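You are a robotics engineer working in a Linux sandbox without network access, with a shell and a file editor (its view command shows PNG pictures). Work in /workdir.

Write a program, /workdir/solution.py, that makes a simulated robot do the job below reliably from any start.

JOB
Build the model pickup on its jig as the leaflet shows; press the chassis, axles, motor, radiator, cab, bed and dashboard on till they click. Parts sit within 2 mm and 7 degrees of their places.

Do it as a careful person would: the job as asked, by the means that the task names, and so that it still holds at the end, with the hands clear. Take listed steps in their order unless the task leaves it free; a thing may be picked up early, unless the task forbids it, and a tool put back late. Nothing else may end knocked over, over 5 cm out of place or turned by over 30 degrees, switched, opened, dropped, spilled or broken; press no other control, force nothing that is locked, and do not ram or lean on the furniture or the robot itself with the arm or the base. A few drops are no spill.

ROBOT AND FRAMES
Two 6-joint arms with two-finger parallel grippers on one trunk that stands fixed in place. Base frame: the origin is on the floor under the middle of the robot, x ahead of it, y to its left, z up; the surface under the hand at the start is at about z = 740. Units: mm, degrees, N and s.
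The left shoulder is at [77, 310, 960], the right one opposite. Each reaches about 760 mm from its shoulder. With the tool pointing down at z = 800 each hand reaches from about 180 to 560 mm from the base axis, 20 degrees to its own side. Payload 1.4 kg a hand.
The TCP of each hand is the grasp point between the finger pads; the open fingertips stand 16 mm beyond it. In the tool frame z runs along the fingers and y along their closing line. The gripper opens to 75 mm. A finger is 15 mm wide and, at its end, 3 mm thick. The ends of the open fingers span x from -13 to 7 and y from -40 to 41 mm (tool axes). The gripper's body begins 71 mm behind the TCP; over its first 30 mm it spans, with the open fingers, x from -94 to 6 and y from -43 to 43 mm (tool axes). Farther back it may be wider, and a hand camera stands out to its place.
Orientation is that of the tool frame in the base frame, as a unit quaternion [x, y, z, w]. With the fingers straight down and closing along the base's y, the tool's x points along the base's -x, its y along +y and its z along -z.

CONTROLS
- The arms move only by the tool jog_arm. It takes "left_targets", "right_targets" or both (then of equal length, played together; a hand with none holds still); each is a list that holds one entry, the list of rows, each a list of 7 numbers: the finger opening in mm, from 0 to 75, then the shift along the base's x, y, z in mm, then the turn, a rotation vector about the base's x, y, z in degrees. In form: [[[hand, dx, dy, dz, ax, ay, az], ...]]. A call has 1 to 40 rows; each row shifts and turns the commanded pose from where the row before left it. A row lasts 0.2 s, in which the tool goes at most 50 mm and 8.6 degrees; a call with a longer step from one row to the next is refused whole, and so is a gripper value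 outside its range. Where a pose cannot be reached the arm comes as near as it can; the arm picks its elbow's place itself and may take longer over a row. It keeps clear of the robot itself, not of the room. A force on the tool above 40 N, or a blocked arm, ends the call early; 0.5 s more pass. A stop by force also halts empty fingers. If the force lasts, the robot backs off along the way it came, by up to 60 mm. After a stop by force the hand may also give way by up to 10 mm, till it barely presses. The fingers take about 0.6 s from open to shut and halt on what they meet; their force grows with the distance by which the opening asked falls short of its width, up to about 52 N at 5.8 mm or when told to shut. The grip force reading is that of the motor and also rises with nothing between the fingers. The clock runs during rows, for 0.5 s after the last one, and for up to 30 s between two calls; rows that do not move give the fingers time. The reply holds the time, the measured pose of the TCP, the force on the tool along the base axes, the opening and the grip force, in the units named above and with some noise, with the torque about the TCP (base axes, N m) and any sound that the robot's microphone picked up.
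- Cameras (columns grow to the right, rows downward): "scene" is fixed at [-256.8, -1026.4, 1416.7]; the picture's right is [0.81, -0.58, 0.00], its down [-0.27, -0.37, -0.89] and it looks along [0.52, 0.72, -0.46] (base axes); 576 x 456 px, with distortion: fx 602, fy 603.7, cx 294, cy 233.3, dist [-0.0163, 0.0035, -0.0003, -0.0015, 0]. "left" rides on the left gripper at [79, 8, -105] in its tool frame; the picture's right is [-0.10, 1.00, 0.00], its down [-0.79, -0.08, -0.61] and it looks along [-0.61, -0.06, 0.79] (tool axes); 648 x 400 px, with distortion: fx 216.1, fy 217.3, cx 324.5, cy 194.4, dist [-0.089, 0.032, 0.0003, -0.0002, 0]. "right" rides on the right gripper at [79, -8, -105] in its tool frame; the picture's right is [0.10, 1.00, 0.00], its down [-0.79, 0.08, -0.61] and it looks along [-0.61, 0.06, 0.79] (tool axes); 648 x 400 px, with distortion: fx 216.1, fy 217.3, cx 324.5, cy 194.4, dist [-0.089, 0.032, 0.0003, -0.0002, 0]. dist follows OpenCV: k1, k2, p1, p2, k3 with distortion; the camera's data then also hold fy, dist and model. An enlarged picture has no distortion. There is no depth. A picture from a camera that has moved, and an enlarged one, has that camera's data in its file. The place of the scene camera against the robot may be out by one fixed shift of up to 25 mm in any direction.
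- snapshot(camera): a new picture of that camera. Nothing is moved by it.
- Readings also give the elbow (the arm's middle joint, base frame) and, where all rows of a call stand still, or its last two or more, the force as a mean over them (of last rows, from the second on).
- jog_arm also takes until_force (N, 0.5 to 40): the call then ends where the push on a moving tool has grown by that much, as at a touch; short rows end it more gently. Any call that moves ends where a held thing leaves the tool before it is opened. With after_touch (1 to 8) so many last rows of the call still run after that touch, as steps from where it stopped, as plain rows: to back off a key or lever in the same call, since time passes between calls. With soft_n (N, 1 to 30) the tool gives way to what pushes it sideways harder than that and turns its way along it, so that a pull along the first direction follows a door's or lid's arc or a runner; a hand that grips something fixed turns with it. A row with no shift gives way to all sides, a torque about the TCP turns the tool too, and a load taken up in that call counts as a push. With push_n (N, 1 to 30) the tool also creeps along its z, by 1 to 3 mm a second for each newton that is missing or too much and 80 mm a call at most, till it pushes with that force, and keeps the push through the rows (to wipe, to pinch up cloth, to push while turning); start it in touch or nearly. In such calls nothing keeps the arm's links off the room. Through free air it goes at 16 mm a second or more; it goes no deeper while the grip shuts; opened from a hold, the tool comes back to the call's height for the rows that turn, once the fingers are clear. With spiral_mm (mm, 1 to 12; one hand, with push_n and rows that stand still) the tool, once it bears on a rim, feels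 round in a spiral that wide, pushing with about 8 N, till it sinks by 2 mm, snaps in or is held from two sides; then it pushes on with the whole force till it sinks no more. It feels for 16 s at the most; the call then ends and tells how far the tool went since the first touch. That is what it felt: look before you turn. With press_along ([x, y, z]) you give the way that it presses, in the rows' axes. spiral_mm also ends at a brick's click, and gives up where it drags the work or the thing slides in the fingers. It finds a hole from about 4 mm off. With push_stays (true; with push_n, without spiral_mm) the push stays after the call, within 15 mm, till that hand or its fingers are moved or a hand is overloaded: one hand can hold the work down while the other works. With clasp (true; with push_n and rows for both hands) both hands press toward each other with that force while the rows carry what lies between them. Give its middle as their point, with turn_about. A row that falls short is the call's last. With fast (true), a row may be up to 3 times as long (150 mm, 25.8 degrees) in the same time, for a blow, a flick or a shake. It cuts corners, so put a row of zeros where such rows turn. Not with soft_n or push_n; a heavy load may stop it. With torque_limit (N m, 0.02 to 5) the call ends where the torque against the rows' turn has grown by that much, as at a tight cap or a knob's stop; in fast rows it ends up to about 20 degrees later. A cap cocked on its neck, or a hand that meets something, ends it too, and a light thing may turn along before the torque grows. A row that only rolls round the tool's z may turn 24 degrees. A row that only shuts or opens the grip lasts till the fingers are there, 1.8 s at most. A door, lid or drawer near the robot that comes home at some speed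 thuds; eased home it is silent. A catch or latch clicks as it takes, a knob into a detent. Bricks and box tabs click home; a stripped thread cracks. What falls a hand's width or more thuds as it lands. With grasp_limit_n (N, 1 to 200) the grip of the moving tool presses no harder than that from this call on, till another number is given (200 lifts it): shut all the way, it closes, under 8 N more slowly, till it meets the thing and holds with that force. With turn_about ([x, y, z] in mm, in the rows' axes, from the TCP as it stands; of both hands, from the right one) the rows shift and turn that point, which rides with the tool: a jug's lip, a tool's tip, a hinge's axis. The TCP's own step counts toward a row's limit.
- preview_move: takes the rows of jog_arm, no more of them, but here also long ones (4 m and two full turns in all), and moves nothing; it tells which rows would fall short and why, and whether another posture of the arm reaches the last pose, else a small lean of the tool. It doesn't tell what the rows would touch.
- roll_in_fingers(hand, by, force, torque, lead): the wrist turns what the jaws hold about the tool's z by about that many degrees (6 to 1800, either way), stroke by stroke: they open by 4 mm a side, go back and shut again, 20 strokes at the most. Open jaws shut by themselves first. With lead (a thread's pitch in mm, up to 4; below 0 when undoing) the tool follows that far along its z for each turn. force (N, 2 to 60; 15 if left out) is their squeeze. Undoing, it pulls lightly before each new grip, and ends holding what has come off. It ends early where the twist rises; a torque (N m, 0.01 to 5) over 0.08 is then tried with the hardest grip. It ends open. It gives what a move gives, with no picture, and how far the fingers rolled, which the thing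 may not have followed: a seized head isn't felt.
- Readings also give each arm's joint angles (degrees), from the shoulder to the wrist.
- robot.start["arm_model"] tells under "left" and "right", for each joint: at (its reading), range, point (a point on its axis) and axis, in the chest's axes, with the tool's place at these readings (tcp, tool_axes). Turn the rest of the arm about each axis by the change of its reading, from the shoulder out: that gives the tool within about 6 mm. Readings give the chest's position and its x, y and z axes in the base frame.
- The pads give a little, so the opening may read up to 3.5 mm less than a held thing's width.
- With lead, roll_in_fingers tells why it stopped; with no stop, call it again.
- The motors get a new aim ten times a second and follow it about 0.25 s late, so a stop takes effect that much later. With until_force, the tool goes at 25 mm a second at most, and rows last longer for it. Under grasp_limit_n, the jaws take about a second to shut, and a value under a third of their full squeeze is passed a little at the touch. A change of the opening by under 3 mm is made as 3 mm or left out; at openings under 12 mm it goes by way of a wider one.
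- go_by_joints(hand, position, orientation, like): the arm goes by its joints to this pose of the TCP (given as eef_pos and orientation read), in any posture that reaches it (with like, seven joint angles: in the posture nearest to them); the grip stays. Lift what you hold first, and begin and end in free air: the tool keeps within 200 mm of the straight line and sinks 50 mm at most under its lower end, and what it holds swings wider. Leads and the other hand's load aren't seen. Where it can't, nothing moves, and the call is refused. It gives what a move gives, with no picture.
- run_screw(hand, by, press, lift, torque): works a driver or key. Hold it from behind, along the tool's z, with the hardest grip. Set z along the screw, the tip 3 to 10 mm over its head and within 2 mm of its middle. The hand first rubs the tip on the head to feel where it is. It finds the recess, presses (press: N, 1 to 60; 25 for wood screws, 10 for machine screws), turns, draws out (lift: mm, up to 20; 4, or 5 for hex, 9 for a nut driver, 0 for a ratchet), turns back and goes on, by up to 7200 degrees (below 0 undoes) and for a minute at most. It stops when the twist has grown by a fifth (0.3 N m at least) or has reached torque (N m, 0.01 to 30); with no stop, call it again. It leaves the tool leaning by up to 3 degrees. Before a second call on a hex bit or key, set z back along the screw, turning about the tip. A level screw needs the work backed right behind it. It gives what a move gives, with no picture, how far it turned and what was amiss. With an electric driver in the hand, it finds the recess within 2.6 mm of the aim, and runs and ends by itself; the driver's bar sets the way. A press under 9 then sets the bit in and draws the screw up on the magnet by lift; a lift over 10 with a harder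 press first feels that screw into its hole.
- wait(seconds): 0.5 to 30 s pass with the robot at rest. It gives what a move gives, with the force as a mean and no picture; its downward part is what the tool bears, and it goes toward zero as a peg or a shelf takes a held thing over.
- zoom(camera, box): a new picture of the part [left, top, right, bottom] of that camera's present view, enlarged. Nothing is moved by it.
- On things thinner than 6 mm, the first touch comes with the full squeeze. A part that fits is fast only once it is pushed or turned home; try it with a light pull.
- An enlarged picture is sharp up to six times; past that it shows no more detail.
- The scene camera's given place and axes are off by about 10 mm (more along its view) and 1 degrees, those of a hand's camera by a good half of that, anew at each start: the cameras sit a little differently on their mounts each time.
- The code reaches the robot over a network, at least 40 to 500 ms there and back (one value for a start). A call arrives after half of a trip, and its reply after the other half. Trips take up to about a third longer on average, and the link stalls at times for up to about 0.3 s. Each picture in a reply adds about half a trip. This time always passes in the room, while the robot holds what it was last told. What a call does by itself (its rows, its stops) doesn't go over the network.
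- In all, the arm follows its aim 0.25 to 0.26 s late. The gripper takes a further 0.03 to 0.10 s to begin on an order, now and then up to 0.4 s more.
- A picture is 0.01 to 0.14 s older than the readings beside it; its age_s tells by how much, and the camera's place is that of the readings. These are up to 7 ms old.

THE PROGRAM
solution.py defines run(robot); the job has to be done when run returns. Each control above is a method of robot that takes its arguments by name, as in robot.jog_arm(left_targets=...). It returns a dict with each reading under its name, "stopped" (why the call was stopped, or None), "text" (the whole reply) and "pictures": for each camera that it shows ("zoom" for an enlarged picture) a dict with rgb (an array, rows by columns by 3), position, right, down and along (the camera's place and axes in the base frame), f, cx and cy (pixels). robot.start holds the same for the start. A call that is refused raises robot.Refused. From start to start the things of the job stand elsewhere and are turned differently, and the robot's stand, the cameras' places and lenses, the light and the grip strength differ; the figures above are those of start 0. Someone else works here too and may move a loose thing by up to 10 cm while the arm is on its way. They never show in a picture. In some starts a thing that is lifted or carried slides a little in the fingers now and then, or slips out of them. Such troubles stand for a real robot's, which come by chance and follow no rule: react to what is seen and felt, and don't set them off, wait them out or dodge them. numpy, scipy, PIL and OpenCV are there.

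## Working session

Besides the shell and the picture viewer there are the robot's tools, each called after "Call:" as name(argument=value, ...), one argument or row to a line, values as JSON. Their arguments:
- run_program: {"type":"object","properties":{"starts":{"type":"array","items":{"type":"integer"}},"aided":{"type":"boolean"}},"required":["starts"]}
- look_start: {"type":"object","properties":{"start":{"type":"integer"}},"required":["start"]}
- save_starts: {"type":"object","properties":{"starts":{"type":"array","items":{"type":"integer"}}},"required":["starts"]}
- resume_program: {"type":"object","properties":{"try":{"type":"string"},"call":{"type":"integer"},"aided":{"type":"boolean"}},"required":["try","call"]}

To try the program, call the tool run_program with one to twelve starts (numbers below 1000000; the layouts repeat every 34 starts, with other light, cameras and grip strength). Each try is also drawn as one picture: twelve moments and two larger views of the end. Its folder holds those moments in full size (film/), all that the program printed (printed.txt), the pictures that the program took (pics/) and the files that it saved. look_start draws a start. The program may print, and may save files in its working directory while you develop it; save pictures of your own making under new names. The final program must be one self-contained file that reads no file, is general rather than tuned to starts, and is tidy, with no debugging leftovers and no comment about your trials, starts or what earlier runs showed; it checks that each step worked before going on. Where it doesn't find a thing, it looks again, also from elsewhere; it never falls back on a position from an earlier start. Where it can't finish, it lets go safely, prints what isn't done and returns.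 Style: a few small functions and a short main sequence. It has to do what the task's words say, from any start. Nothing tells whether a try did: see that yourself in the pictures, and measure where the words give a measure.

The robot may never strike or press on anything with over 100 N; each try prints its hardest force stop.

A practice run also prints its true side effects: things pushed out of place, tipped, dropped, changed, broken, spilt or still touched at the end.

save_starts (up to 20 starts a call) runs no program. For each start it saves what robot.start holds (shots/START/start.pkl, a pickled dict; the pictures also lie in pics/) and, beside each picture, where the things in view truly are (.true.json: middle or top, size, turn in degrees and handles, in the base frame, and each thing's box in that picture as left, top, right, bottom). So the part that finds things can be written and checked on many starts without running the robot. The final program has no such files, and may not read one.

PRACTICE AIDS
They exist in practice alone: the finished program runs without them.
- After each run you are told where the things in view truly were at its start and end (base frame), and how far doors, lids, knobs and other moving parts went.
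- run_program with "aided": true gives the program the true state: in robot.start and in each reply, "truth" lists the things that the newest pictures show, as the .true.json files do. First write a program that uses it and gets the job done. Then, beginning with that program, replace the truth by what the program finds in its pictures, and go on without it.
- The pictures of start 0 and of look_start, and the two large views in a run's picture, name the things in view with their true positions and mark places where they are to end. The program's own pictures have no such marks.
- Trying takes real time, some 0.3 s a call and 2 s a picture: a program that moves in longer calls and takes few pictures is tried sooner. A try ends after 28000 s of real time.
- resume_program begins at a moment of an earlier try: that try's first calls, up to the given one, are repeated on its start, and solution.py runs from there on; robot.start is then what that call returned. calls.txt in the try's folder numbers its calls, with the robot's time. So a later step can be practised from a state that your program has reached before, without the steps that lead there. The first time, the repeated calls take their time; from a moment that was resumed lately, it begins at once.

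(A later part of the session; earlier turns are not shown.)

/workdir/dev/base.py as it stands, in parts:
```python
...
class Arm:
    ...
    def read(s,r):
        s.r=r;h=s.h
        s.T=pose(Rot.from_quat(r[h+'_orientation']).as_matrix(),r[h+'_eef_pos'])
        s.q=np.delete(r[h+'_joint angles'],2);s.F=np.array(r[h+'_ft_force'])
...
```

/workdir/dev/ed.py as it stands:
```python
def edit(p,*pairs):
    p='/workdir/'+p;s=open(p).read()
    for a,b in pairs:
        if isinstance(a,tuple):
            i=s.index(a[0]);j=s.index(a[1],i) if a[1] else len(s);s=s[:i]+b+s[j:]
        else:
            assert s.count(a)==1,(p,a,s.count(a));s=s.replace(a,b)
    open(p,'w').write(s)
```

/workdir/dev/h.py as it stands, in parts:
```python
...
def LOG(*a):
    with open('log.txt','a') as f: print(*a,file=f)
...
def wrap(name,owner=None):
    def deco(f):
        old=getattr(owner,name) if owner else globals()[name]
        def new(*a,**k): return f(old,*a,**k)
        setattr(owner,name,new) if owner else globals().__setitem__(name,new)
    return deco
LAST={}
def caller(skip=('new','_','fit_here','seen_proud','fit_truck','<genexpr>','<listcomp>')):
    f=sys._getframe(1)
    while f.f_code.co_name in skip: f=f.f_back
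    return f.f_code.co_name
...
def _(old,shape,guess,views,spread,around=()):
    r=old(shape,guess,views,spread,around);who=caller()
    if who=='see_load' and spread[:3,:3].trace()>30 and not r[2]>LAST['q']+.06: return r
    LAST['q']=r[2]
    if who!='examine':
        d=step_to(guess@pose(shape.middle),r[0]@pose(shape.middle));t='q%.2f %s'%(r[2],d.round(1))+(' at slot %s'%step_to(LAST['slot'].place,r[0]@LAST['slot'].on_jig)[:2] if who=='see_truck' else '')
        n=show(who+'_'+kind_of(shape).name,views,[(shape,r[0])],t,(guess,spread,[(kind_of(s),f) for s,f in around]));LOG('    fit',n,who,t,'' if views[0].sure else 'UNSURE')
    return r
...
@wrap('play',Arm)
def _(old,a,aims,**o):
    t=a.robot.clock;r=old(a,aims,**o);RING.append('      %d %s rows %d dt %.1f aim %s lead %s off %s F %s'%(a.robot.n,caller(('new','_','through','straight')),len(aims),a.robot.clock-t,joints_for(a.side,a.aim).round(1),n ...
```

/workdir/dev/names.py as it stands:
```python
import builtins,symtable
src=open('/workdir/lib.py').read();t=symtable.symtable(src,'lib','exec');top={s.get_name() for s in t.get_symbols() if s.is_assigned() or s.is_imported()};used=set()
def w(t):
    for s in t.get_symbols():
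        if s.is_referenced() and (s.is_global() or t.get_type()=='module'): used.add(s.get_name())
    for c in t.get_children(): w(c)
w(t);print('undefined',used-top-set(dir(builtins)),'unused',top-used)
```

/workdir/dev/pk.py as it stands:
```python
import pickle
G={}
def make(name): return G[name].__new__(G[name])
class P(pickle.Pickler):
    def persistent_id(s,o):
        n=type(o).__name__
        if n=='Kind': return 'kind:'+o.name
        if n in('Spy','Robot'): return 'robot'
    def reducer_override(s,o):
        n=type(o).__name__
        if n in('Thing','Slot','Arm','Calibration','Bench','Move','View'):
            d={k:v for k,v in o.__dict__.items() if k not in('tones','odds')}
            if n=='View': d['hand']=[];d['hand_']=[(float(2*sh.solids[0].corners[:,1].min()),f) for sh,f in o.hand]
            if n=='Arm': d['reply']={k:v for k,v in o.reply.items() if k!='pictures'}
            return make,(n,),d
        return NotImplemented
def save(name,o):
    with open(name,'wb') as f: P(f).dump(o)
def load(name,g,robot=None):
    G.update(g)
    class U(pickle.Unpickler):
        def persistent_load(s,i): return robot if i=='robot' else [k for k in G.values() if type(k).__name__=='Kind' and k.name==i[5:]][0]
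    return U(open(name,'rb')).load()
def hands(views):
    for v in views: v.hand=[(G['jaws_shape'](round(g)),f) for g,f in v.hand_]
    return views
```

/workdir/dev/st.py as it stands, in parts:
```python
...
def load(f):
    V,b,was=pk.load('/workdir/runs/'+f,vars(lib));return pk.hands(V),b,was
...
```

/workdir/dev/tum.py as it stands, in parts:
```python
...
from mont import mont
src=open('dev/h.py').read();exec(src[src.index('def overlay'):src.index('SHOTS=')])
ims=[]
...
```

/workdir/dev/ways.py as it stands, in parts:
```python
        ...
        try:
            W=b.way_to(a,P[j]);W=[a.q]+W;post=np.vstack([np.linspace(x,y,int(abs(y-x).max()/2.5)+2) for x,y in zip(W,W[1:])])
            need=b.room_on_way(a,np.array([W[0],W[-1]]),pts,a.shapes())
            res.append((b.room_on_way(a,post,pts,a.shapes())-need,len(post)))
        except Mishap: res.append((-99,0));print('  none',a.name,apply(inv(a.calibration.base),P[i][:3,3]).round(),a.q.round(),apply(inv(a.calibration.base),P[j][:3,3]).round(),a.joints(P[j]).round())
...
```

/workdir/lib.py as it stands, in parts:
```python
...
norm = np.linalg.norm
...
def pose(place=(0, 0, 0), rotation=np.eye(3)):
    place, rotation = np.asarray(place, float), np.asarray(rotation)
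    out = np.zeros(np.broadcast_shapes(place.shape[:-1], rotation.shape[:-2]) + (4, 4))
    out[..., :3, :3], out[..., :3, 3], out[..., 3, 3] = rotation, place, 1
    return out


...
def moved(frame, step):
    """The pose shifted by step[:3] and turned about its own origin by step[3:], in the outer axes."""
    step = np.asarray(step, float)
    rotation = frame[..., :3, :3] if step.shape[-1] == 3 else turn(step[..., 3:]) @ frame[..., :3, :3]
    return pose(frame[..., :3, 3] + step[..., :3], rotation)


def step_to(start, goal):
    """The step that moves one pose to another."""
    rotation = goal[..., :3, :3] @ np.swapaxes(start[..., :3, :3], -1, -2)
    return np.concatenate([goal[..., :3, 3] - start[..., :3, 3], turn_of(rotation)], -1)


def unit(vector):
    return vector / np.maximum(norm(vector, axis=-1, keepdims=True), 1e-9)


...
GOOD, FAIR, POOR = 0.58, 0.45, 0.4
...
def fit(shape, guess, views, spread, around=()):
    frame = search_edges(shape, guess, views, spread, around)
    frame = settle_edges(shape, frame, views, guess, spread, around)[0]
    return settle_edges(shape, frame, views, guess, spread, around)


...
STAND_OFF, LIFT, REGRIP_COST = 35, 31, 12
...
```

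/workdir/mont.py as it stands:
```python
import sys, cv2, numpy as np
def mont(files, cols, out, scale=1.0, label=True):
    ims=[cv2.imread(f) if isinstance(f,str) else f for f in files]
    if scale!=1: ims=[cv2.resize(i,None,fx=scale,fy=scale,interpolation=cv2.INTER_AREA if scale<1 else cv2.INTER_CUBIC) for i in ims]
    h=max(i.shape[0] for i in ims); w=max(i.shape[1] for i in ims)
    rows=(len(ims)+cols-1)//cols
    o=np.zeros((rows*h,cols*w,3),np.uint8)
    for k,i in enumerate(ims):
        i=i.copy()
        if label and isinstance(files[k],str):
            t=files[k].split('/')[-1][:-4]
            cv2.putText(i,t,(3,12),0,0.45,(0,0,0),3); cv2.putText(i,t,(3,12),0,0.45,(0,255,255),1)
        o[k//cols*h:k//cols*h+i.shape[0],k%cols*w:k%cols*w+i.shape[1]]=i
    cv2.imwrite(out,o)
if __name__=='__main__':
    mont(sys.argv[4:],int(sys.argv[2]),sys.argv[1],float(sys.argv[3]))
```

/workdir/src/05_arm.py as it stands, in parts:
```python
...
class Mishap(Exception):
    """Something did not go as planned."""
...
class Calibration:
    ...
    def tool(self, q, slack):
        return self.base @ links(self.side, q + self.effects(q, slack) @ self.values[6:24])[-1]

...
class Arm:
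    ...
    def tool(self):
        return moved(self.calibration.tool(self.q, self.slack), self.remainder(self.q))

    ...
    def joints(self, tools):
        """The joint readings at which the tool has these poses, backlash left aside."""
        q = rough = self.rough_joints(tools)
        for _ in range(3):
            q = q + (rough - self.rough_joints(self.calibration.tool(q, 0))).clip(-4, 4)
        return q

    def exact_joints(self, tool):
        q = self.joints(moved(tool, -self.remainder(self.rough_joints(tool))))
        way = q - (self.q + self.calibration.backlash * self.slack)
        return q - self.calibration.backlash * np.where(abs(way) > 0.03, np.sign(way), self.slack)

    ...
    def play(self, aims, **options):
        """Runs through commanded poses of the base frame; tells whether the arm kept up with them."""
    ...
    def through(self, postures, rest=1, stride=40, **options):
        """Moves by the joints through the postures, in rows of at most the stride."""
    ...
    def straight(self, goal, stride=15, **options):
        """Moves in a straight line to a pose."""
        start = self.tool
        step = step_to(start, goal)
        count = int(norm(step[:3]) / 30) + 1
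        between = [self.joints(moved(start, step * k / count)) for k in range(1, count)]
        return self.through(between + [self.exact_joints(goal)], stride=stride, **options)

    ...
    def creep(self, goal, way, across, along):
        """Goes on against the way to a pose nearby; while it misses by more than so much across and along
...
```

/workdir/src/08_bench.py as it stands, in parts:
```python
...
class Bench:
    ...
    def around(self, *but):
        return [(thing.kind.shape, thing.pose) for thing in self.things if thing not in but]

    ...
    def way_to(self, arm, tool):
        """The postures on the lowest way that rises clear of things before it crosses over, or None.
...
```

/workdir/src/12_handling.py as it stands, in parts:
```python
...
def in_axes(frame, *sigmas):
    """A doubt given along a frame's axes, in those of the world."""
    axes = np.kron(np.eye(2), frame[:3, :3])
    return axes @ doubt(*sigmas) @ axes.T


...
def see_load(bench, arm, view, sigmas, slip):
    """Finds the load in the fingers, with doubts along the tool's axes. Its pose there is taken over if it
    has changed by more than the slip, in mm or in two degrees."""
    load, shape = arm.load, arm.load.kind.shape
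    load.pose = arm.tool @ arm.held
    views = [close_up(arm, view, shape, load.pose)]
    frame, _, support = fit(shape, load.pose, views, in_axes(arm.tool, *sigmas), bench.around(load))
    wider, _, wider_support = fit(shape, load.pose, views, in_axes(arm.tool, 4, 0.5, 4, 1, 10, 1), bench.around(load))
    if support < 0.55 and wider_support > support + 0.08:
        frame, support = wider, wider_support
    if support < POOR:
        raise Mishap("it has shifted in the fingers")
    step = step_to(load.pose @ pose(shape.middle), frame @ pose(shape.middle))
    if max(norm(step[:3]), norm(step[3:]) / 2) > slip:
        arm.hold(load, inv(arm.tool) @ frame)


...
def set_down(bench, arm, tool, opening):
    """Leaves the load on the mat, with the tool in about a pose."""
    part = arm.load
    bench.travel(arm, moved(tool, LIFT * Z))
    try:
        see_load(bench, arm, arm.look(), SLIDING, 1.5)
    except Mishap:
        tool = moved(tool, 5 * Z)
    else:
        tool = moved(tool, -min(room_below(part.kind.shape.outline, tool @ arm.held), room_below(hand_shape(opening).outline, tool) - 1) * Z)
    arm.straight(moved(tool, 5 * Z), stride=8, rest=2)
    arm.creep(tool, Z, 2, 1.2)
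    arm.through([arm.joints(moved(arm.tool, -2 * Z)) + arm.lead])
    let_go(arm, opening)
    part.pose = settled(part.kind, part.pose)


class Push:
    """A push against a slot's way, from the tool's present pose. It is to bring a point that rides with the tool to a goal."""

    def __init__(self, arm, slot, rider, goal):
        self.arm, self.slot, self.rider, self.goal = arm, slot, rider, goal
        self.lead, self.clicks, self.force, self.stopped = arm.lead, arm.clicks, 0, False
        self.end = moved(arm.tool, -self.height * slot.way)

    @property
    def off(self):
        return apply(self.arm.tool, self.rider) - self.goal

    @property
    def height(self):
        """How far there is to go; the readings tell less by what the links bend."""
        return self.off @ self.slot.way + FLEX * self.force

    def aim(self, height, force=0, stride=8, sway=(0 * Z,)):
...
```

```bash
cd /workdir && export OMP_NUM_THREADS=1 OPENBLAS_NUM_THREADS=1; head -c 600 runs/044_start37/calls.txt | cut -c1-200; grep -n "straight(" src/*.py | cut -c1-170; grep -h "^      [0-9]* \(travel\|pick\|set_down\|enter\) " runs/04[24]_*/log.txt | cut -c1-150 | shuf -n 24 --random-source=solution.py
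```

```text
1 1.3 s jog_arm
2 2.4 s go_by_joints
3 3.9 s jog_arm
4 5.0 s go_by_joints
5 7.5 s jog_arm
6 7.9 s snapshot
7 10.6 s jog_arm
8 11.0 s snapshot
9 12.6 s wait
10 13.0 s snapshot
11 17.0 s jog_arm
12 17.4 s snapshot
13 20.3 s jog_arm
14 20.7 s snapshot
15 24.6 s jog_arm
16 25.0 s snapshot
17 26.6 s wait
18 26.9 s snapshot
19 28.5 s wait
20 28.9 s snapshot
21 30.4 s wait
22 34.2 s jog_arm
23 36.7 s jog_arm
24 37.1 s snapshot
25 39.8 s jog_arm
26 40.1 s snapshot
27 44.1 s jog_arm
28 44.5 s snapshot
29 46.0 s wait
30 46.4 s snapshot
31 48.0 s wait
32 48.3 s snapshot
33 49.9 s wait
34 52.6 s jog_arm
3
src/05_arm.py:214:    def straight(self, goal, stride=15, **options):
src/08_bench.py:192:                arm.straight(moved(arm.tool, 20 * arm.calibration.base[:3, 0]))
src/12_handling.py:158:    arm.straight(arm.tool @ pose(-STAND_OFF * Z), stride=10)
src/12_handling.py:171:        arm.straight(tool @ pose(-5 * Z), stride=8, rest=2)
src/12_handling.py:182:    arm.straight(moved(arm.tool, LIFT * Z))
src/12_handling.py:195:    arm.straight(moved(tool, 5 * Z), stride=8, rest=2)
src/12_handling.py:280:    arm.straight(tool_at(LIFT), stride=8)
src/12_handling.py:311:    arm.straight(moved(tool, 12 * slot.way), stride=8)
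src/12_handling.py:319:    arm.straight(moved(tool, 25 * slot.way), stride=10)
src/12_handling.py:349:            arm.straight(moved(arm.tool, -drop_of(arm.load, bench.points(arm.load)) * Z), stride=5)
      572 travel rows 17 dt 4.2 aim [34.7 77.5 32.1 21.2 92.9 44.6] lead [ 0.15 -1.26  3.82 -2.68  0.09  0.26] off [2.3 0.4 5.1] F [ 1.5 -0.7  1.8]
      639 enter rows 6 dt 3.2 aim [32.7 61.  61.8 14.  84.1 42.5] lead [ 0.16 -1.07  0.96 -1.05 -0.08  0.27] off [-0.2  2.7 -7.7] F [ 4.7 -2.8 -1.4]
      299 travel rows 19 dt 4.9 aim [ 52.5  38.5  94.8  31.4  79.7 -36.8] lead [ 0.08  0.37  0.32 -0.57 -0.15 -0.08] off [1.2 0.1 3.8] F [-0.2  0.6  1
      1505 travel rows 26 dt 6.6 aim [21.3 49.6 64.7 54.9 93.8 20.4] lead [ 0.49 -0.48  0.67  0.01  0.05  0.78] off [ 3.7  3.4 -0.8] F [-6.3  2.8 -0.9
      1226 travel rows 35 dt 8.4 aim [ 19.   24.4 107.2  43.8  69.2 109.1] lead [ 0.21  0.29  1.01 -0.36  0.4   0.57] off [4.6 1.2 6.9] F [-0.1  0.3  
      1246 travel rows 13 dt 4.5 aim [-17.6  13.  137.9  31.3  68.2  88.3] lead [ 0.3  -0.49  0.96 -0.49 -0.48  0.33] off [ 3.  -3.5  0.1] F [-0.1  0.
      528 set_down rows 6 dt 2.8 aim [ 46.3  59.1  69.8  73.7  97.6 -14.3] lead [ 0.04  0.15  0.44 -0.46  0.06 -0.49] off [ 0.5 -0.9  2.6] F [-1.1  1.
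      1066 enter rows 2 dt 1.6 aim [ 36.9  38.7  79.1  64.   85.8 -54.2] lead [ 0.22  0.17  0.57 -0.43 -0.26  0.12] off [ 2.5 -1.   3.6] F [-0.7 -0.2 
      902 travel rows 24 dt 5.9 aim [ 30.6  51.9  55.3  42.8 101.7  33.8] lead [ 0.13 -0.66  1.93 -1.2   0.17  0.23] off [2.5 0.4 3.2] F [ 0.8 -0.2  2
      1041 enter rows 3 dt 1.1 aim [ 36.7  38.3  78.8  64.6  86.  -54.2] lead [ 0.16  0.17 -0.33  0.09 -0.12 -0.03] off [-0.1 -1.8 -0.1] F [-2.7 -0.4 
      742 enter rows 4 dt 2.8 aim [ 31.3  62.6  41.1  70.2  82.5 -60.4] lead [ 0.27 -1.33  2.73 -1.74  0.1   0.37] off [ 2.3 -1.2  0.6] F [ 0.1 -0.5  
      663 enter rows 4 dt 1.8 aim [ 36.2  71.3  45.7  14.2 108.5  37.4] lead [-0.22 -0.31  0.87 -0.62 -0.57 -0.65] off [ 0.1 -1.7  1.3] F [-4.   2.2  
      1480 travel rows 21 dt 7.4 aim [44.7 37.  97.5 41.3 89.5 74.3] lead [-0.49 -0.1   0.18  0.95  0.61  0.37] off [-0.7  6.5  0.6] F [-3.4 -3.1  0.7
      764 enter rows 2 dt 2.4 aim [38.6 54.7 49.1 64.5 95.4 36.7] lead [ 0.18  0.28  0.54 -1.12  0.26  0.45] off [-1.1  2.3  4.6] F [-1.1  1.7 -0.3]
      520 travel rows 15 dt 4.1 aim [ 46.2  56.4  68.6  77.4  97.5 -14.3] lead [-0.07  0.14  0.43 -0.38 -0.09 -0.41] off [ 0.5 -1.2  2.5] F [ 1.4 -1.6
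      245 enter rows 4 dt 2.6 aim [27.1 61.9 43.  56.4 97.8 24.3] lead [ 0.21  0.07  0.72 -0.46  0.46  0.36] off [1.4 0.3 4. ] F [1.3 0.7 0.8]
      509 travel rows 12 dt 4.7 aim [ 32.8  33.8 100.   37.7  93.6  36.1] lead [ 0.27 -1.07  0.83 -0.18  0.48  0.56] off [ 1.7  0.2 -3.6] F [ 4.   1.9
      906 enter rows 2 dt 1.7 aim [ 30.7  52.   56.2  41.9 101.8  33.9] lead [ 0.17 -0.62  1.47 -0.93  0.18  0.45] off [ 2.  -0.5  1.2] F [1.  0.7 0.2
      774 travel rows 23 dt 5.7 aim [ 24.8  61.5  45.4  50.9  55.3 -55.1] lead [ 0.37 -0.99  0.23 -0.47 -0.    0.1 ] off [-0.7 -4.3 -8.7] F [11.   4.1
      321 enter rows 5 dt 2.2 aim [22.1 55.4 55.5 51.2 96.8 23.1] lead [ 0.13  0.93 -1.11  0.53  0.18 -0.02] off [-0.8  1.   2.9] F [-1.2  0.4  1.1]
      1097 enter rows 2 dt 2.3 aim [25.  46.6 66.  42.2 93.7 27. ] lead [ 0.25  0.44 -0.62  0.18  0.42  0.62] off [-0.9 -2.1  0.7] F [ 1.   0.  -0.3]
      379 enter rows 2 dt 1.8 aim [ 26.7  52.3  60.4  46.2 100.3  29.2] lead [ 0.05  1.05 -0.79  0.08  0.24 -0.  ] off [-1.3 -0.4  5.2] F [0.1 0.3 0.1
      1285 travel rows 22 dt 10.0 aim [ -1.3  60.2  50.5  54.9 106.5  45.2] lead [ 0.1  -1.21  0.65 -0.03  0.21  0.62] off [-0.4 -0.6 -7.6] F [ 0.  -0
      641 enter rows 6 dt 2.5 aim [ 36.7  69.9  48.6  12.8 108.8  37.7] lead [ 0.06 -0.93  0.8  -0.98  0.03 -0.13] off [-1.5  1.8 -7.6] F [ 8.2 -6.8 -
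```

```bash
cd /workdir && export OMP_NUM_THREADS=1 OPENBLAS_NUM_THREADS=1; python - <<'E'
import sys;sys.path.insert(0,'dev')
from ed import edit
edit('src/05_arm.py',(("    def straight(self","    @property\n    def lead"),'''    def straight(self, goal, stride=15, rest=1):
        """Moves in a straight line to a pose, with the aim staying as far ahead as it is."""
        start = self.tool
        step = step_to(start, goal)
        count = int(norm(step[:3]) / 30) + 1
        between = [self.joints(moved(start, step * k / count)) for k in range(1, count)]
        self.through(np.array([*between, self.exact_joints(goal)]) + self.lead, rest, stride)

'''))
edit('src/12_handling.py',("""        arm.straight(tool @ pose(-5 * Z), stride=8, rest=2)
        if not arm.creep(tool, -tool[:3, 2], 1, 1.2):
            raise Mishap("the fingers met something")
""","""        for short, across, along in ((STAND_OFF - 7, 2, 3), (6, 2, 3), (0, 1, 1.2)):
            if not arm.creep(tool @ pose(-short * Z), -tool[:3, 2], across, along):
                raise Mishap("the fingers met something")
"""),
("""    arm.through([arm.joints(moved(arm.tool, -2 * Z)) + arm.lead])
""","""    arm.straight(moved(arm.tool, -2 * Z))
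"""))
s=open('dev/h.py').read()
s+='''@wrap('straight',Arm)
def _(old,a,goal,*x,**k):
    way=unit(step_to(a.tool,goal)[:3]);old(a,goal,*x,**k);d=step_to(goal,a.tool)[:3];o=step_to(a.aim,a.reading)[:3]
    LOG('      straight',caller(),'across %.1f along %.1f (plain %.1f %.1f)'%(norm(np.cross(d,way)),d@way,norm(np.cross(o,way)),o@way))
'''
s=s.replace("r[2]>LAST['q']+.06","(r[2]>LAST['q']+.08 and LAST['q']<.55)")
open('dev/h.py','w').write(s)
E
grep -n "options" src/*.py | cut -c1-140; sed -n '165,179p' runs/044_start39/log.txt | cut -c1-200;python mont.py /tmp/m1.jpg 3 0.6 runs/044_start39/o/0{68,69,70,71,72,73}*.jpg
```

```text
src/05_arm.py:173:    def play(self, aims, **options):
src/05_arm.py:178:            reply = self.call("jog_arm", **{self.name + "_targets": [rows.round(4).tolist()]}, **options)
src/05_arm.py:179:            stopped = reply["stopped"] or "short" in reply["text"] or options
src/05_arm.py:199:    def through(self, postures, rest=1, stride=40, **options):
src/05_arm.py:212:        return self.play(aims + aims[-1:] * rest, **options)
    fit 68 pick q0.56 [ 0.3 -0.1  0.1  0.  -0.1 -0.9] 
    creep pick 1 [ 0.3 -0.1  0.4] True
    fit 69 see_load q0.53 [ 0.9  0.6  0.1 -0.5 -0.2 -1.7] 
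    fit 70 see_load q0.62 [ 0.5  1.6  3.3 -1.4 -0.2 -1.3] 
    picked 801 gap 8.9 held [ 1.8  1.6 -3.5  1.  -1.   1.1]
    fit 71 see_load q0.56 [-0.9  0.2  0.8 -0.2 -0.3 -0.1] 
    fit 72 see_truck q0.72 [ 0.1  0.   0.   0.  -0.  -0. ] at slot [0.2 0. ] 
    creep enter 3 [-0.5  0.5  0.8] True
    creep enter 2 [-0.3 -0.4  0. ] True
    push enter 817 F0:7.8/2(-0.5,-0.7) F7:7.5/7(-0.9,-0.0) F7:3.4/10(-2.0,0.6) F7:3.4/8(-2.0,0.5) eased 3.8
    fit 73 see_load q0.57 [-1.5  0.1  1.5 -0.4 -0.5 -0. ] 
    fit 74 see_truck q0.72 [ 0.1 -0.1  0.   0.  -0.  -0. ] at slot [ 0.1 -0.1] 
    fit 75 see_load q0.61 [-0.4  0.5  0.8 -0.8 -0.5  0.1] 
    creep set_down 7 [ 0.5 -0.2  2.8] True
      824 travel rows 13 dt 6.6 aim [ 30.3  22.1 116.2  22.1  80.  -25.4] lead [-0.06  0.53 -0.06 -0.37 -0.14 -0.04] off [-0.6  0.4  2.7] F [ 0.1 -0.8  1.5]
```

View /tmp/m1.jpg

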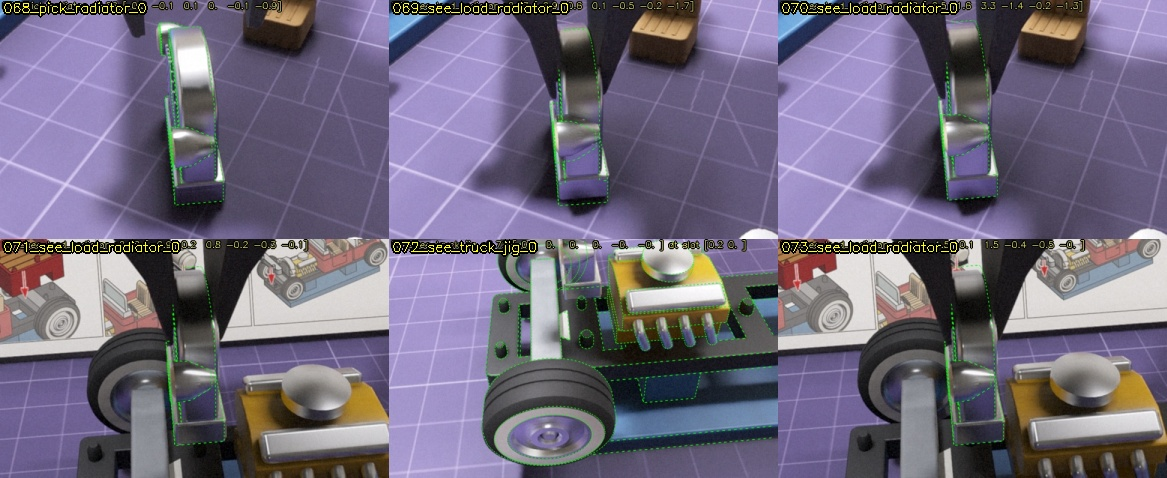

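```bash
cd /workdir && export OMP_NUM_THREADS=1 OPENBLAS_NUM_THREADS=1; python - <<'E'
import sys;sys.path.insert(0,'dev')
from ed import edit
edit('src/05_arm.py',("def play(self, aims, **options)","def play(self, aims)"),("[rows.round(4).tolist()]}, **options)","[rows.round(4).tolist()]})"),(''' in reply["text"] or options''',''' in reply["text"]'''),
("rest=1, stride=40, **options","rest=1, stride=40"),("* rest, **options)","* rest)"))
edit('src/12_handling.py',(("    wider, _, wider_support","    if support < POOR:\n        raise Mishap(\"it has shifted"),'''    if support < 0.5:
        wider, _, wider_support = fit(shape, load.pose, views, in_axes(arm.tool, 4, 0.5, 4, 1, 10, 1), bench.around(load))
        frame, support = (wider, wider_support) if wider_support > support + 0.08 else (frame, support)
'''))
edit('dev/h.py',("def _(old,a,aims,**o):","def _(old,a,aims):"),("old(a,aims,**o)","old(a,aims)"))
edit('dev/ways.py',("W=b.way_to(a,P[j]);W=[a.q]+W;","W=b.way_to(a,P[j])\n            if W is None: raise Mishap\n            W=[a.q]+W;"))
E
python build.py dev/h.py; python dev/names.py; python dev/ways.py 044_start36/s1439 60 | tail -5;  python dev/ways.py 044_start42/s0767 60 2>&1| tail -5; ls runs/044_start42/s0[67]*; cat dev/arg.json
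```

```text
undefined set() unused {'run'}
base [-320.5   -13.52 -750.97]
n 120 none 0 tight 0 len 41.0 0.26s each
               ~~~~~~~^^^^^^^^^^^^^^^^^^^^^^^^^^^^^^^^^^^^^
  File "/workdir/dev/pk.py", line 23, in load
    return U(open(name,'rb')).load()
             ~~~~^^^^^^^^^^^
FileNotFoundError: [Errno 2] No such file or directory: 'runs/044_start42/s0767.pkl'
runs/044_start42/s0601.pkl
runs/044_start42/s0659.pkl
runs/044_start42/s0662.pkl
runs/044_start42/s0715.pkl
runs/044_start42/s0759.pkl
{"bad":6}
```

Call:
run_program(
  starts=[41,43,45,46,47,50],
)

```text
start 41: the program ran to its end; ended at 910 s after 692 calls; force stops 0; side effects: none; picture: runs/045_start41/film.png
truly, at the start (base frame, mm): chrome truck bumper middle [325.0, 237.0, 751.0], turned 12.0 degrees; whitewall wheel middle [484.0, 261.0, 773.0], turned -90.0 degrees; whitewall wheel middle [530.0, 261.0, 773.0], turned -90.0 degrees; chrome truck bumper middle [350.0, 35.0, 754.0], turned 164.0 degrees; whitewall wheel middle [576.0, 261.0, 773.0], turned -90.0 degrees; whitewall wheel middle [622.0, 261.0, 773.0], turned -90.0 degrees; tan bucket seat middle [494.0, 1.0, 763.0], turned 91.0 degrees; tan bucket seat middle [589.0, -226.0, 763.0], turned -50.0 degrees; chrome windshield middle [309.0, -181.0, 743.0], turned -11.0 degrees; chrome roll bar middle [465.0, -343.0, 769.0], turned 151.0 degrees; white fuel tank middle [341.0, -362.0, 760.0], turned -34.0 degrees; black chassis middle [423.0, -40.0, 754.0], turned -90.0 degrees; gray axle middle [556.0, 121.0, 751.0], turned 85.0 degrees; gray axle middle [593.0, 199.0, 751.0], turned 105.0 degrees; yellow truck motor middle [478.0, 197.0, 765.0], turned 89.0 degrees; chrome radiator shell middle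 [434.0, 128.0, 753.0], turned -92.0 degrees
truly, at the end (base frame, mm): chrome truck bumper middle [325.0, 237.0, 751.0], turned 12.0 degrees; whitewall wheel middle [481.0, 261.0, 773.0], turned -90.0 degrees; whitewall wheel middle [511.0, 58.0, 793.0], turned -90.0 degrees; chrome truck bumper middle [350.0, 35.0, 754.0], turned 164.0 degrees; whitewall wheel middle [597.0, 58.0, 793.0], turned -90.0 degrees; whitewall wheel middle [619.0, 261.0, 773.0], turned -90.0 degrees; tan bucket seat middle [494.0, 1.0, 763.0], turned 91.0 degrees; tan bucket seat middle [589.0, -226.0, 763.0], turned -50.0 degrees; chrome windshield middle [309.0, -181.0, 743.0], turned -11.0 degrees; chrome roll bar middle [465.0, -343.0, 769.0], turned 151.0 degrees; white fuel tank middle [341.0, -362.0, 760.0], turned -34.0 degrees; black chassis middle [553.0, -40.0, 786.0], turned -90.0 degrees; gray axle middle [553.0, 58.0, 793.0], turned 90.0 degrees; gray axle middle [553.0, -128.0, 793.0], turned 90.0 degrees; yellow truck motor middle [478.0, 197.0, 765.0], turned 89.0 degrees; chrome radiator shell middle [434.0, 128.0, 753.0], turned -92.0 degrees
wheel: the arm has no free way
wheel: no finger gets at it
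wheel: no finger gets at it
wheel: no finger gets at it
wheel: no finger gets at it
Not built in: wheel, wheel, wheel, motor, radiator, cab, seat, seat, dashboard, windshield, bed, tank, roll bar, bumper, bumper.

start 43: the program ran to its end; ended at 2242 s after 1324 calls; force stops 0; side effects: none; picture: runs/045_start43/film.png
truly, at the start (base frame, mm): chrome truck bumper middle [278.0, 264.0, 754.0], turned 147.0 degrees; whitewall wheel middle [334.0, 211.0, 773.0], turned -90.0 degrees; whitewall wheel middle [380.0, 211.0, 773.0], turned -90.0 degrees; chrome truck bumper middle [254.0, 139.0, 754.0], turned 19.0 degrees; whitewall wheel middle [426.0, 211.0, 773.0], turned -90.0 degrees; whitewall wheel middle [472.0, 211.0, 773.0], turned -90.0 degrees; tan bucket seat middle [204.0, -311.0, 763.0], turned 92.0 degrees; tan bucket seat middle [265.0, -286.0, 763.0], turned 80.0 degrees; chrome windshield middle [334.0, -359.0, 761.0], turned 178.0 degrees; chrome roll bar middle [270.0, -440.0, 769.0], turned -113.0 degrees; white fuel tank middle [341.0, -468.0, 754.0], turned 21.0 degrees; black chassis middle [275.0, -79.0, 754.0], turned 77.0 degrees; gray axle middle [443.0, 85.0, 751.0], turned -90.0 degrees; gray axle middle [491.0, -53.0, 751.0], turned 174.0 degrees; yellow truck motor middle [333.0, 105.0, 765.0], turned -90.0 degrees; chrome radiator shell middle [200.0, 120.0, 753.0], turned 164.0 degrees
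truly, at the end (base frame, mm): chrome truck bumper middle [403.0, -208.0, 796.0], turned 89.0 degrees; whitewall wheel middle [361.0, -178.0, 793.0], turned -90.0 degrees; whitewall wheel middle [361.0, 8.0, 793.0], turned -89.0 degrees; chrome truck bumper middle [403.0, 29.0, 796.0], turned -90.0 degrees; whitewall wheel middle [445.0, 9.0, 793.0], turned -89.0 degrees; whitewall wheel middle [446.0, -178.0, 793.0], turned -90.0 degrees; tan bucket seat middle [417.0, -119.0, 815.0], turned -90.0 degrees; tan bucket seat middle [390.0, -119.0, 815.0], turned -90.0 degrees; chrome windshield middle [403.0, -79.0, 842.0], turned -89.0 degrees; chrome roll bar middle [403.0, -151.0, 828.0], turned 90.0 degrees; white fuel tank middle [403.0, -180.0, 818.0], turned 90.0 degrees; black chassis middle [403.0, -90.0, 786.0], turned -90.0 degrees; gray axle middle [403.0, 8.0, 793.0], turned -89.0 degrees; yellow truck motor middle [403.0, -43.0, 807.0], turned -90.0 degrees; chrome radiator shell middle [403.0, -9.0, 809.0], turned -89.0 degrees; red truck cab middle [403.0, -103.0, 805.0], turned -90.0 degrees
The pickup is built.

start 45: the program ran to its end; ended at 1889 s after 1505 calls; force stops 0; side effects: none; picture: runs/045_start45/film.png
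truly, at the start (base frame, mm): chrome truck bumper middle [282.0, 311.0, 754.0], turned 118.0 degrees; whitewall wheel middle [384.0, 311.0, 773.0], turned -90.0 degrees; whitewall wheel middle [430.0, 311.0, 773.0], turned -90.0 degrees; chrome truck bumper middle [302.0, 178.0, 754.0], turned -106.0 degrees; whitewall wheel middle [476.0, 311.0, 773.0], turned -90.0 degrees; whitewall wheel middle [522.0, 311.0, 773.0], turned -90.0 degrees; tan bucket seat middle [249.0, -246.0, 763.0], turned -165.0 degrees; tan bucket seat middle [521.0, 40.0, 763.0], turned -59.0 degrees; chrome windshield middle [398.0, -224.0, 761.0], turned -111.0 degrees; chrome roll bar middle [254.0, -293.0, 769.0], turned 125.0 degrees; white fuel tank middle [319.0, -311.0, 760.0], turned 2.0 degrees; black chassis middle [323.0, 10.0, 754.0], turned -90.0 degrees; gray axle middle [372.0, -28.0, 751.0], turned -176.0 degrees; gray axle middle [472.0, 175.0, 751.0], turned 14.0 degrees; yellow truck motor middle [383.0, 205.0, 765.0], turned -90.0 degrees; chrome radiator shell middle [264.0, 28.0, 753.0], turned -141.0 degrees
truly, at the end (base frame, mm): chrome truck bumper middle [453.0, -108.0, 796.0], turned 90.0 degrees; whitewall wheel middle [411.0, -78.0, 793.0], turned -90.0 degrees; whitewall wheel middle [410.0, 108.0, 793.0], turned -89.0 degrees; chrome truck bumper middle [453.0, 129.0, 796.0], turned -90.0 degrees; whitewall wheel middle [496.0, 108.0, 793.0], turned -90.0 degrees; whitewall wheel middle [496.0, -78.0, 793.0], turned -90.0 degrees; tan bucket seat middle [467.0, -19.0, 815.0], turned -90.0 degrees; tan bucket seat middle [440.0, -19.0, 815.0], turned -90.0 degrees; chrome windshield middle [453.0, 21.0, 842.0], turned -90.0 degrees; chrome roll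 bar middle [454.0, -51.0, 828.0], turned -90.0 degrees; white fuel tank middle [454.0, -80.0, 818.0], turned 90.0 degrees; black chassis middle [453.0, 10.0, 786.0], turned -90.0 degrees; gray axle middle [453.0, -78.0, 793.0], turned 90.0 degrees; gray axle middle [453.0, 108.0, 793.0], turned 90.0 degrees; yellow truck motor middle [453.0, 57.0, 807.0], turned -90.0 degrees; chrome radiator shell middle [453.0, 91.0, 809.0], turned -89.0 degrees
The pickup is built.

start 46: the program ran to its end; ended at 2331 s after 1377 calls; force stops 0; side effects: none; picture: runs/045_start46/film.png
truly, at the start (base frame, mm): chrome truck bumper middle [306.0, 326.0, 753.0], turned 50.0 degrees; whitewall wheel middle [384.0, 261.0, 773.0], turned -90.0 degrees; whitewall wheel middle [430.0, 261.0, 773.0], turned -90.0 degrees; chrome truck bumper middle [255.0, 220.0, 754.0], turned 5.0 degrees; whitewall wheel middle [476.0, 261.0, 773.0], turned -90.0 degrees; whitewall wheel middle [522.0, 261.0, 773.0], turned -90.0 degrees; tan bucket seat middle [231.0, -66.0, 762.0], turned 125.0 degrees; tan bucket seat middle [388.0, -149.0, 763.0], turned 109.0 degrees; chrome windshield middle [242.0, -181.0, 761.0], turned -44.0 degrees; chrome roll bar middle [255.0, -325.0, 769.0], turned -166.0 degrees; white fuel tank middle [406.0, -416.0, 754.0], turned 62.0 degrees; black chassis middle [323.0, -40.0, 754.0], turned -90.0 degrees; gray axle middle [497.0, 192.0, 751.0], turned -103.0 degrees; gray axle middle [525.0, 4.0, 751.0], turned 170.0 degrees; yellow truck motor middle [404.0, 191.0, 765.0], turned 8.0 degrees; chrome radiator shell middle [366.0, -86.0, 753.0], turned -1.0 degrees
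truly, at the end (base frame, mm): chrome truck bumper middle [454.0, -158.0, 796.0], turned 90.0 degrees; whitewall wheel middle [412.0, -128.0, 793.0], turned -90.0 degrees; whitewall wheel middle [410.0, 58.0, 793.0], turned -90.0 degrees; chrome truck bumper middle [453.0, 79.0, 796.0], turned -90.0 degrees; whitewall wheel middle [495.0, 58.0, 793.0], turned -90.0 degrees; whitewall wheel middle [496.0, -128.0, 793.0], turned -90.0 degrees; tan bucket seat middle [467.0, -68.0, 815.0], turned -90.0 degrees; tan bucket seat middle [440.0, -68.0, 815.0], turned -90.0 degrees; chrome windshield middle [453.0, -29.0, 842.0], turned 90.0 degrees; chrome roll bar middle [454.0, -101.0, 828.0], turned -90.0 degrees; white fuel tank middle [453.0, -130.0, 818.0], turned 91.0 degrees; black chassis middle [453.0, -40.0, 786.0], turned -90.0 degrees; gray axle middle [454.0, -128.0, 793.0], turned -90.0 degrees; gray axle middle [453.0, 58.0, 793.0], turned 90.0 degrees; yellow truck motor middle [453.0, 7.0, 807.0], turned -90.0 degrees; chrome radiator shell middle [453.0, 41.0, 809.0], turned -89.0 degrees
The pickup is built.

start 47: the program ran to its end; ended at 781 s after 613 calls; force stops 0; side effects: none; picture: runs/045_start47/film.png
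truly, at the start (base frame, mm): chrome truck bumper middle [301.0, 344.0, 754.0], turned 176.0 degrees; whitewall wheel middle [434.0, 311.0, 773.0], turned -90.0 degrees; whitewall wheel middle [480.0, 311.0, 773.0], turned -90.0 degrees; chrome truck bumper middle [633.0, 276.0, 754.0], turned 139.0 degrees; whitewall wheel middle [526.0, 311.0, 773.0], turned -90.0 degrees; whitewall wheel middle [572.0, 311.0, 773.0], turned -90.0 degrees; tan bucket seat middle [423.0, -72.0, 763.0], turned -15.0 degrees; tan bucket seat middle [589.0, -44.0, 763.0], turned 164.0 degrees; chrome windshield middle [435.0, -260.0, 761.0], turned 118.0 degrees; chrome roll bar middle [609.0, -280.0, 769.0], turned 127.0 degrees; white fuel tank middle [321.0, -300.0, 760.0], turned -20.0 degrees; black chassis middle [373.0, 10.0, 754.0], turned -90.0 degrees; gray axle middle [431.0, 212.0, 751.0], turned 32.0 degrees; gray axle middle [539.0, 186.0, 751.0], turned -66.0 degrees; yellow truck motor middle [294.0, -35.0, 765.0], turned 130.0 degrees; chrome radiator shell middle [360.0, 231.0, 753.0], turned -52.0 degrees
truly, at the end (base frame, mm): chrome truck bumper middle [301.0, 344.0, 754.0], turned 176.0 degrees; whitewall wheel middle [461.0, -78.0, 793.0], turned -90.0 degrees; whitewall wheel middle [460.0, 108.0, 793.0], turned -90.0 degrees; chrome truck bumper middle [633.0, 276.0, 754.0], turned 139.0 degrees; whitewall wheel middle [545.0, 108.0, 793.0], turned -89.0 degrees; whitewall wheel middle [548.0, -78.0, 793.0], turned -90.0 degrees; tan bucket seat middle [318.0, -138.0, 763.0], turned -90.0 degrees; tan bucket seat middle [589.0, -44.0, 763.0], turned 164.0 degrees; chrome windshield middle [435.0, -260.0, 761.0], turned 118.0 degrees; chrome roll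 bar middle [609.0, -280.0, 769.0], turned 127.0 degrees; white fuel tank middle [321.0, -300.0, 760.0], turned -20.0 degrees; black chassis middle [503.0, 10.0, 786.0], turned -90.0 degrees; gray axle middle [503.0, -78.0, 793.0], turned 90.0 degrees; gray axle middle [503.0, 108.0, 793.0], turned -90.0 degrees; yellow truck motor middle [294.0, -35.0, 765.0], turned 130.0 degrees; chrome radiator shell middle [360.0, 231.0, 753.0], turned -52.0 degrees
wheel: no finger gets at it
wheel: no finger gets at it
wheel: no finger gets at it
wheel: no finger gets at it
Not built in: wheel, motor, radiator, cab, seat, seat, dashboard, windshield, bed, tank, roll bar, bumper, bumper.

start 50: the program ran to its end; ended at 536 s after 273 calls; force stops 0; side effects: none; picture: runs/045_start50/film.png
truly, at the start (base frame, mm): chrome truck bumper middle [212.0, 328.0, 754.0], turned -99.0 degrees; whitewall wheel middle [334.0, 311.0, 773.0], turned -90.0 degrees; whitewall wheel middle [380.0, 311.0, 773.0], turned -90.0 degrees; chrome truck bumper middle [207.0, 268.0, 754.0], turned 17.0 degrees; whitewall wheel middle [426.0, 311.0, 773.0], turned -90.0 degrees; whitewall wheel middle [472.0, 311.0, 773.0], turned -90.0 degrees; tan bucket seat middle [417.0, -193.0, 763.0], turned 95.0 degrees; tan bucket seat middle [444.0, -244.0, 763.0], turned 74.0 degrees; chrome windshield middle [222.0, -225.0, 761.0], turned 89.0 degrees; chrome roll bar middle [354.0, -335.0, 769.0], turned -107.0 degrees; white fuel tank middle [191.0, -288.0, 760.0], turned -46.0 degrees; black chassis middle [201.0, 35.0, 754.0], turned 83.0 degrees; gray axle middle [443.0, 185.0, 751.0], turned -90.0 degrees; gray axle middle [443.0, 237.0, 751.0], turned -90.0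 degrees; yellow truck motor middle [332.0, 154.0, 765.0], turned 120.0 degrees; chrome radiator shell middle [466.0, 58.0, 753.0], turned -171.0 degrees
truly, at the end (base frame, mm): whitewall wheel middle [334.0, 311.0, 773.0], turned -90.0 degrees; whitewall wheel middle [380.0, 311.0, 773.0], turned -90.0 degrees; whitewall wheel middle [426.0, 311.0, 773.0], turned -90.0 degrees; whitewall wheel middle [472.0, 311.0, 773.0], turned -90.0 degrees; tan bucket seat middle [417.0, -193.0, 763.0], turned 95.0 degrees; tan bucket seat middle [444.0, -244.0, 763.0], turned 74.0 degrees; chrome windshield middle [222.0, -225.0, 761.0], turned 89.0 degrees; chrome roll bar middle [354.0, -335.0, 769.0], turned -107.0 degrees; white fuel tank middle [191.0, -288.0, 760.0], turned -46.0 degrees; black chassis middle [201.0, 35.0, 754.0], turned 83.0 degrees; gray axle middle [443.0, 185.0, 751.0], turned -90.0 degrees; gray axle middle [443.0, 237.0, 751.0], turned -90.0 degrees; yellow truck motor middle [306.0, 206.0, 765.0], turned 60.0 degrees; chrome radiator shell middle [292.0, 11.0, 753.0], turned 120.0 degrees; red truck cab middle [302.0, -240.0, 763.0], turned -93.0 degrees; red pickup bed middle [513.0, -289.0, 759.0], turned 173.0 degrees
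chassis: the fingers find no way to take it
chassis: the fingers find no way to take it
chassis: the fingers find no way to take it
chassis: the fingers find no way to take it
Not built in: chassis, axle, axle, wheel, wheel, wheel, wheel, motor, radiator, cab, seat, seat, dashboard, windshield, bed, tank, roll bar, bumper, bumper.
```

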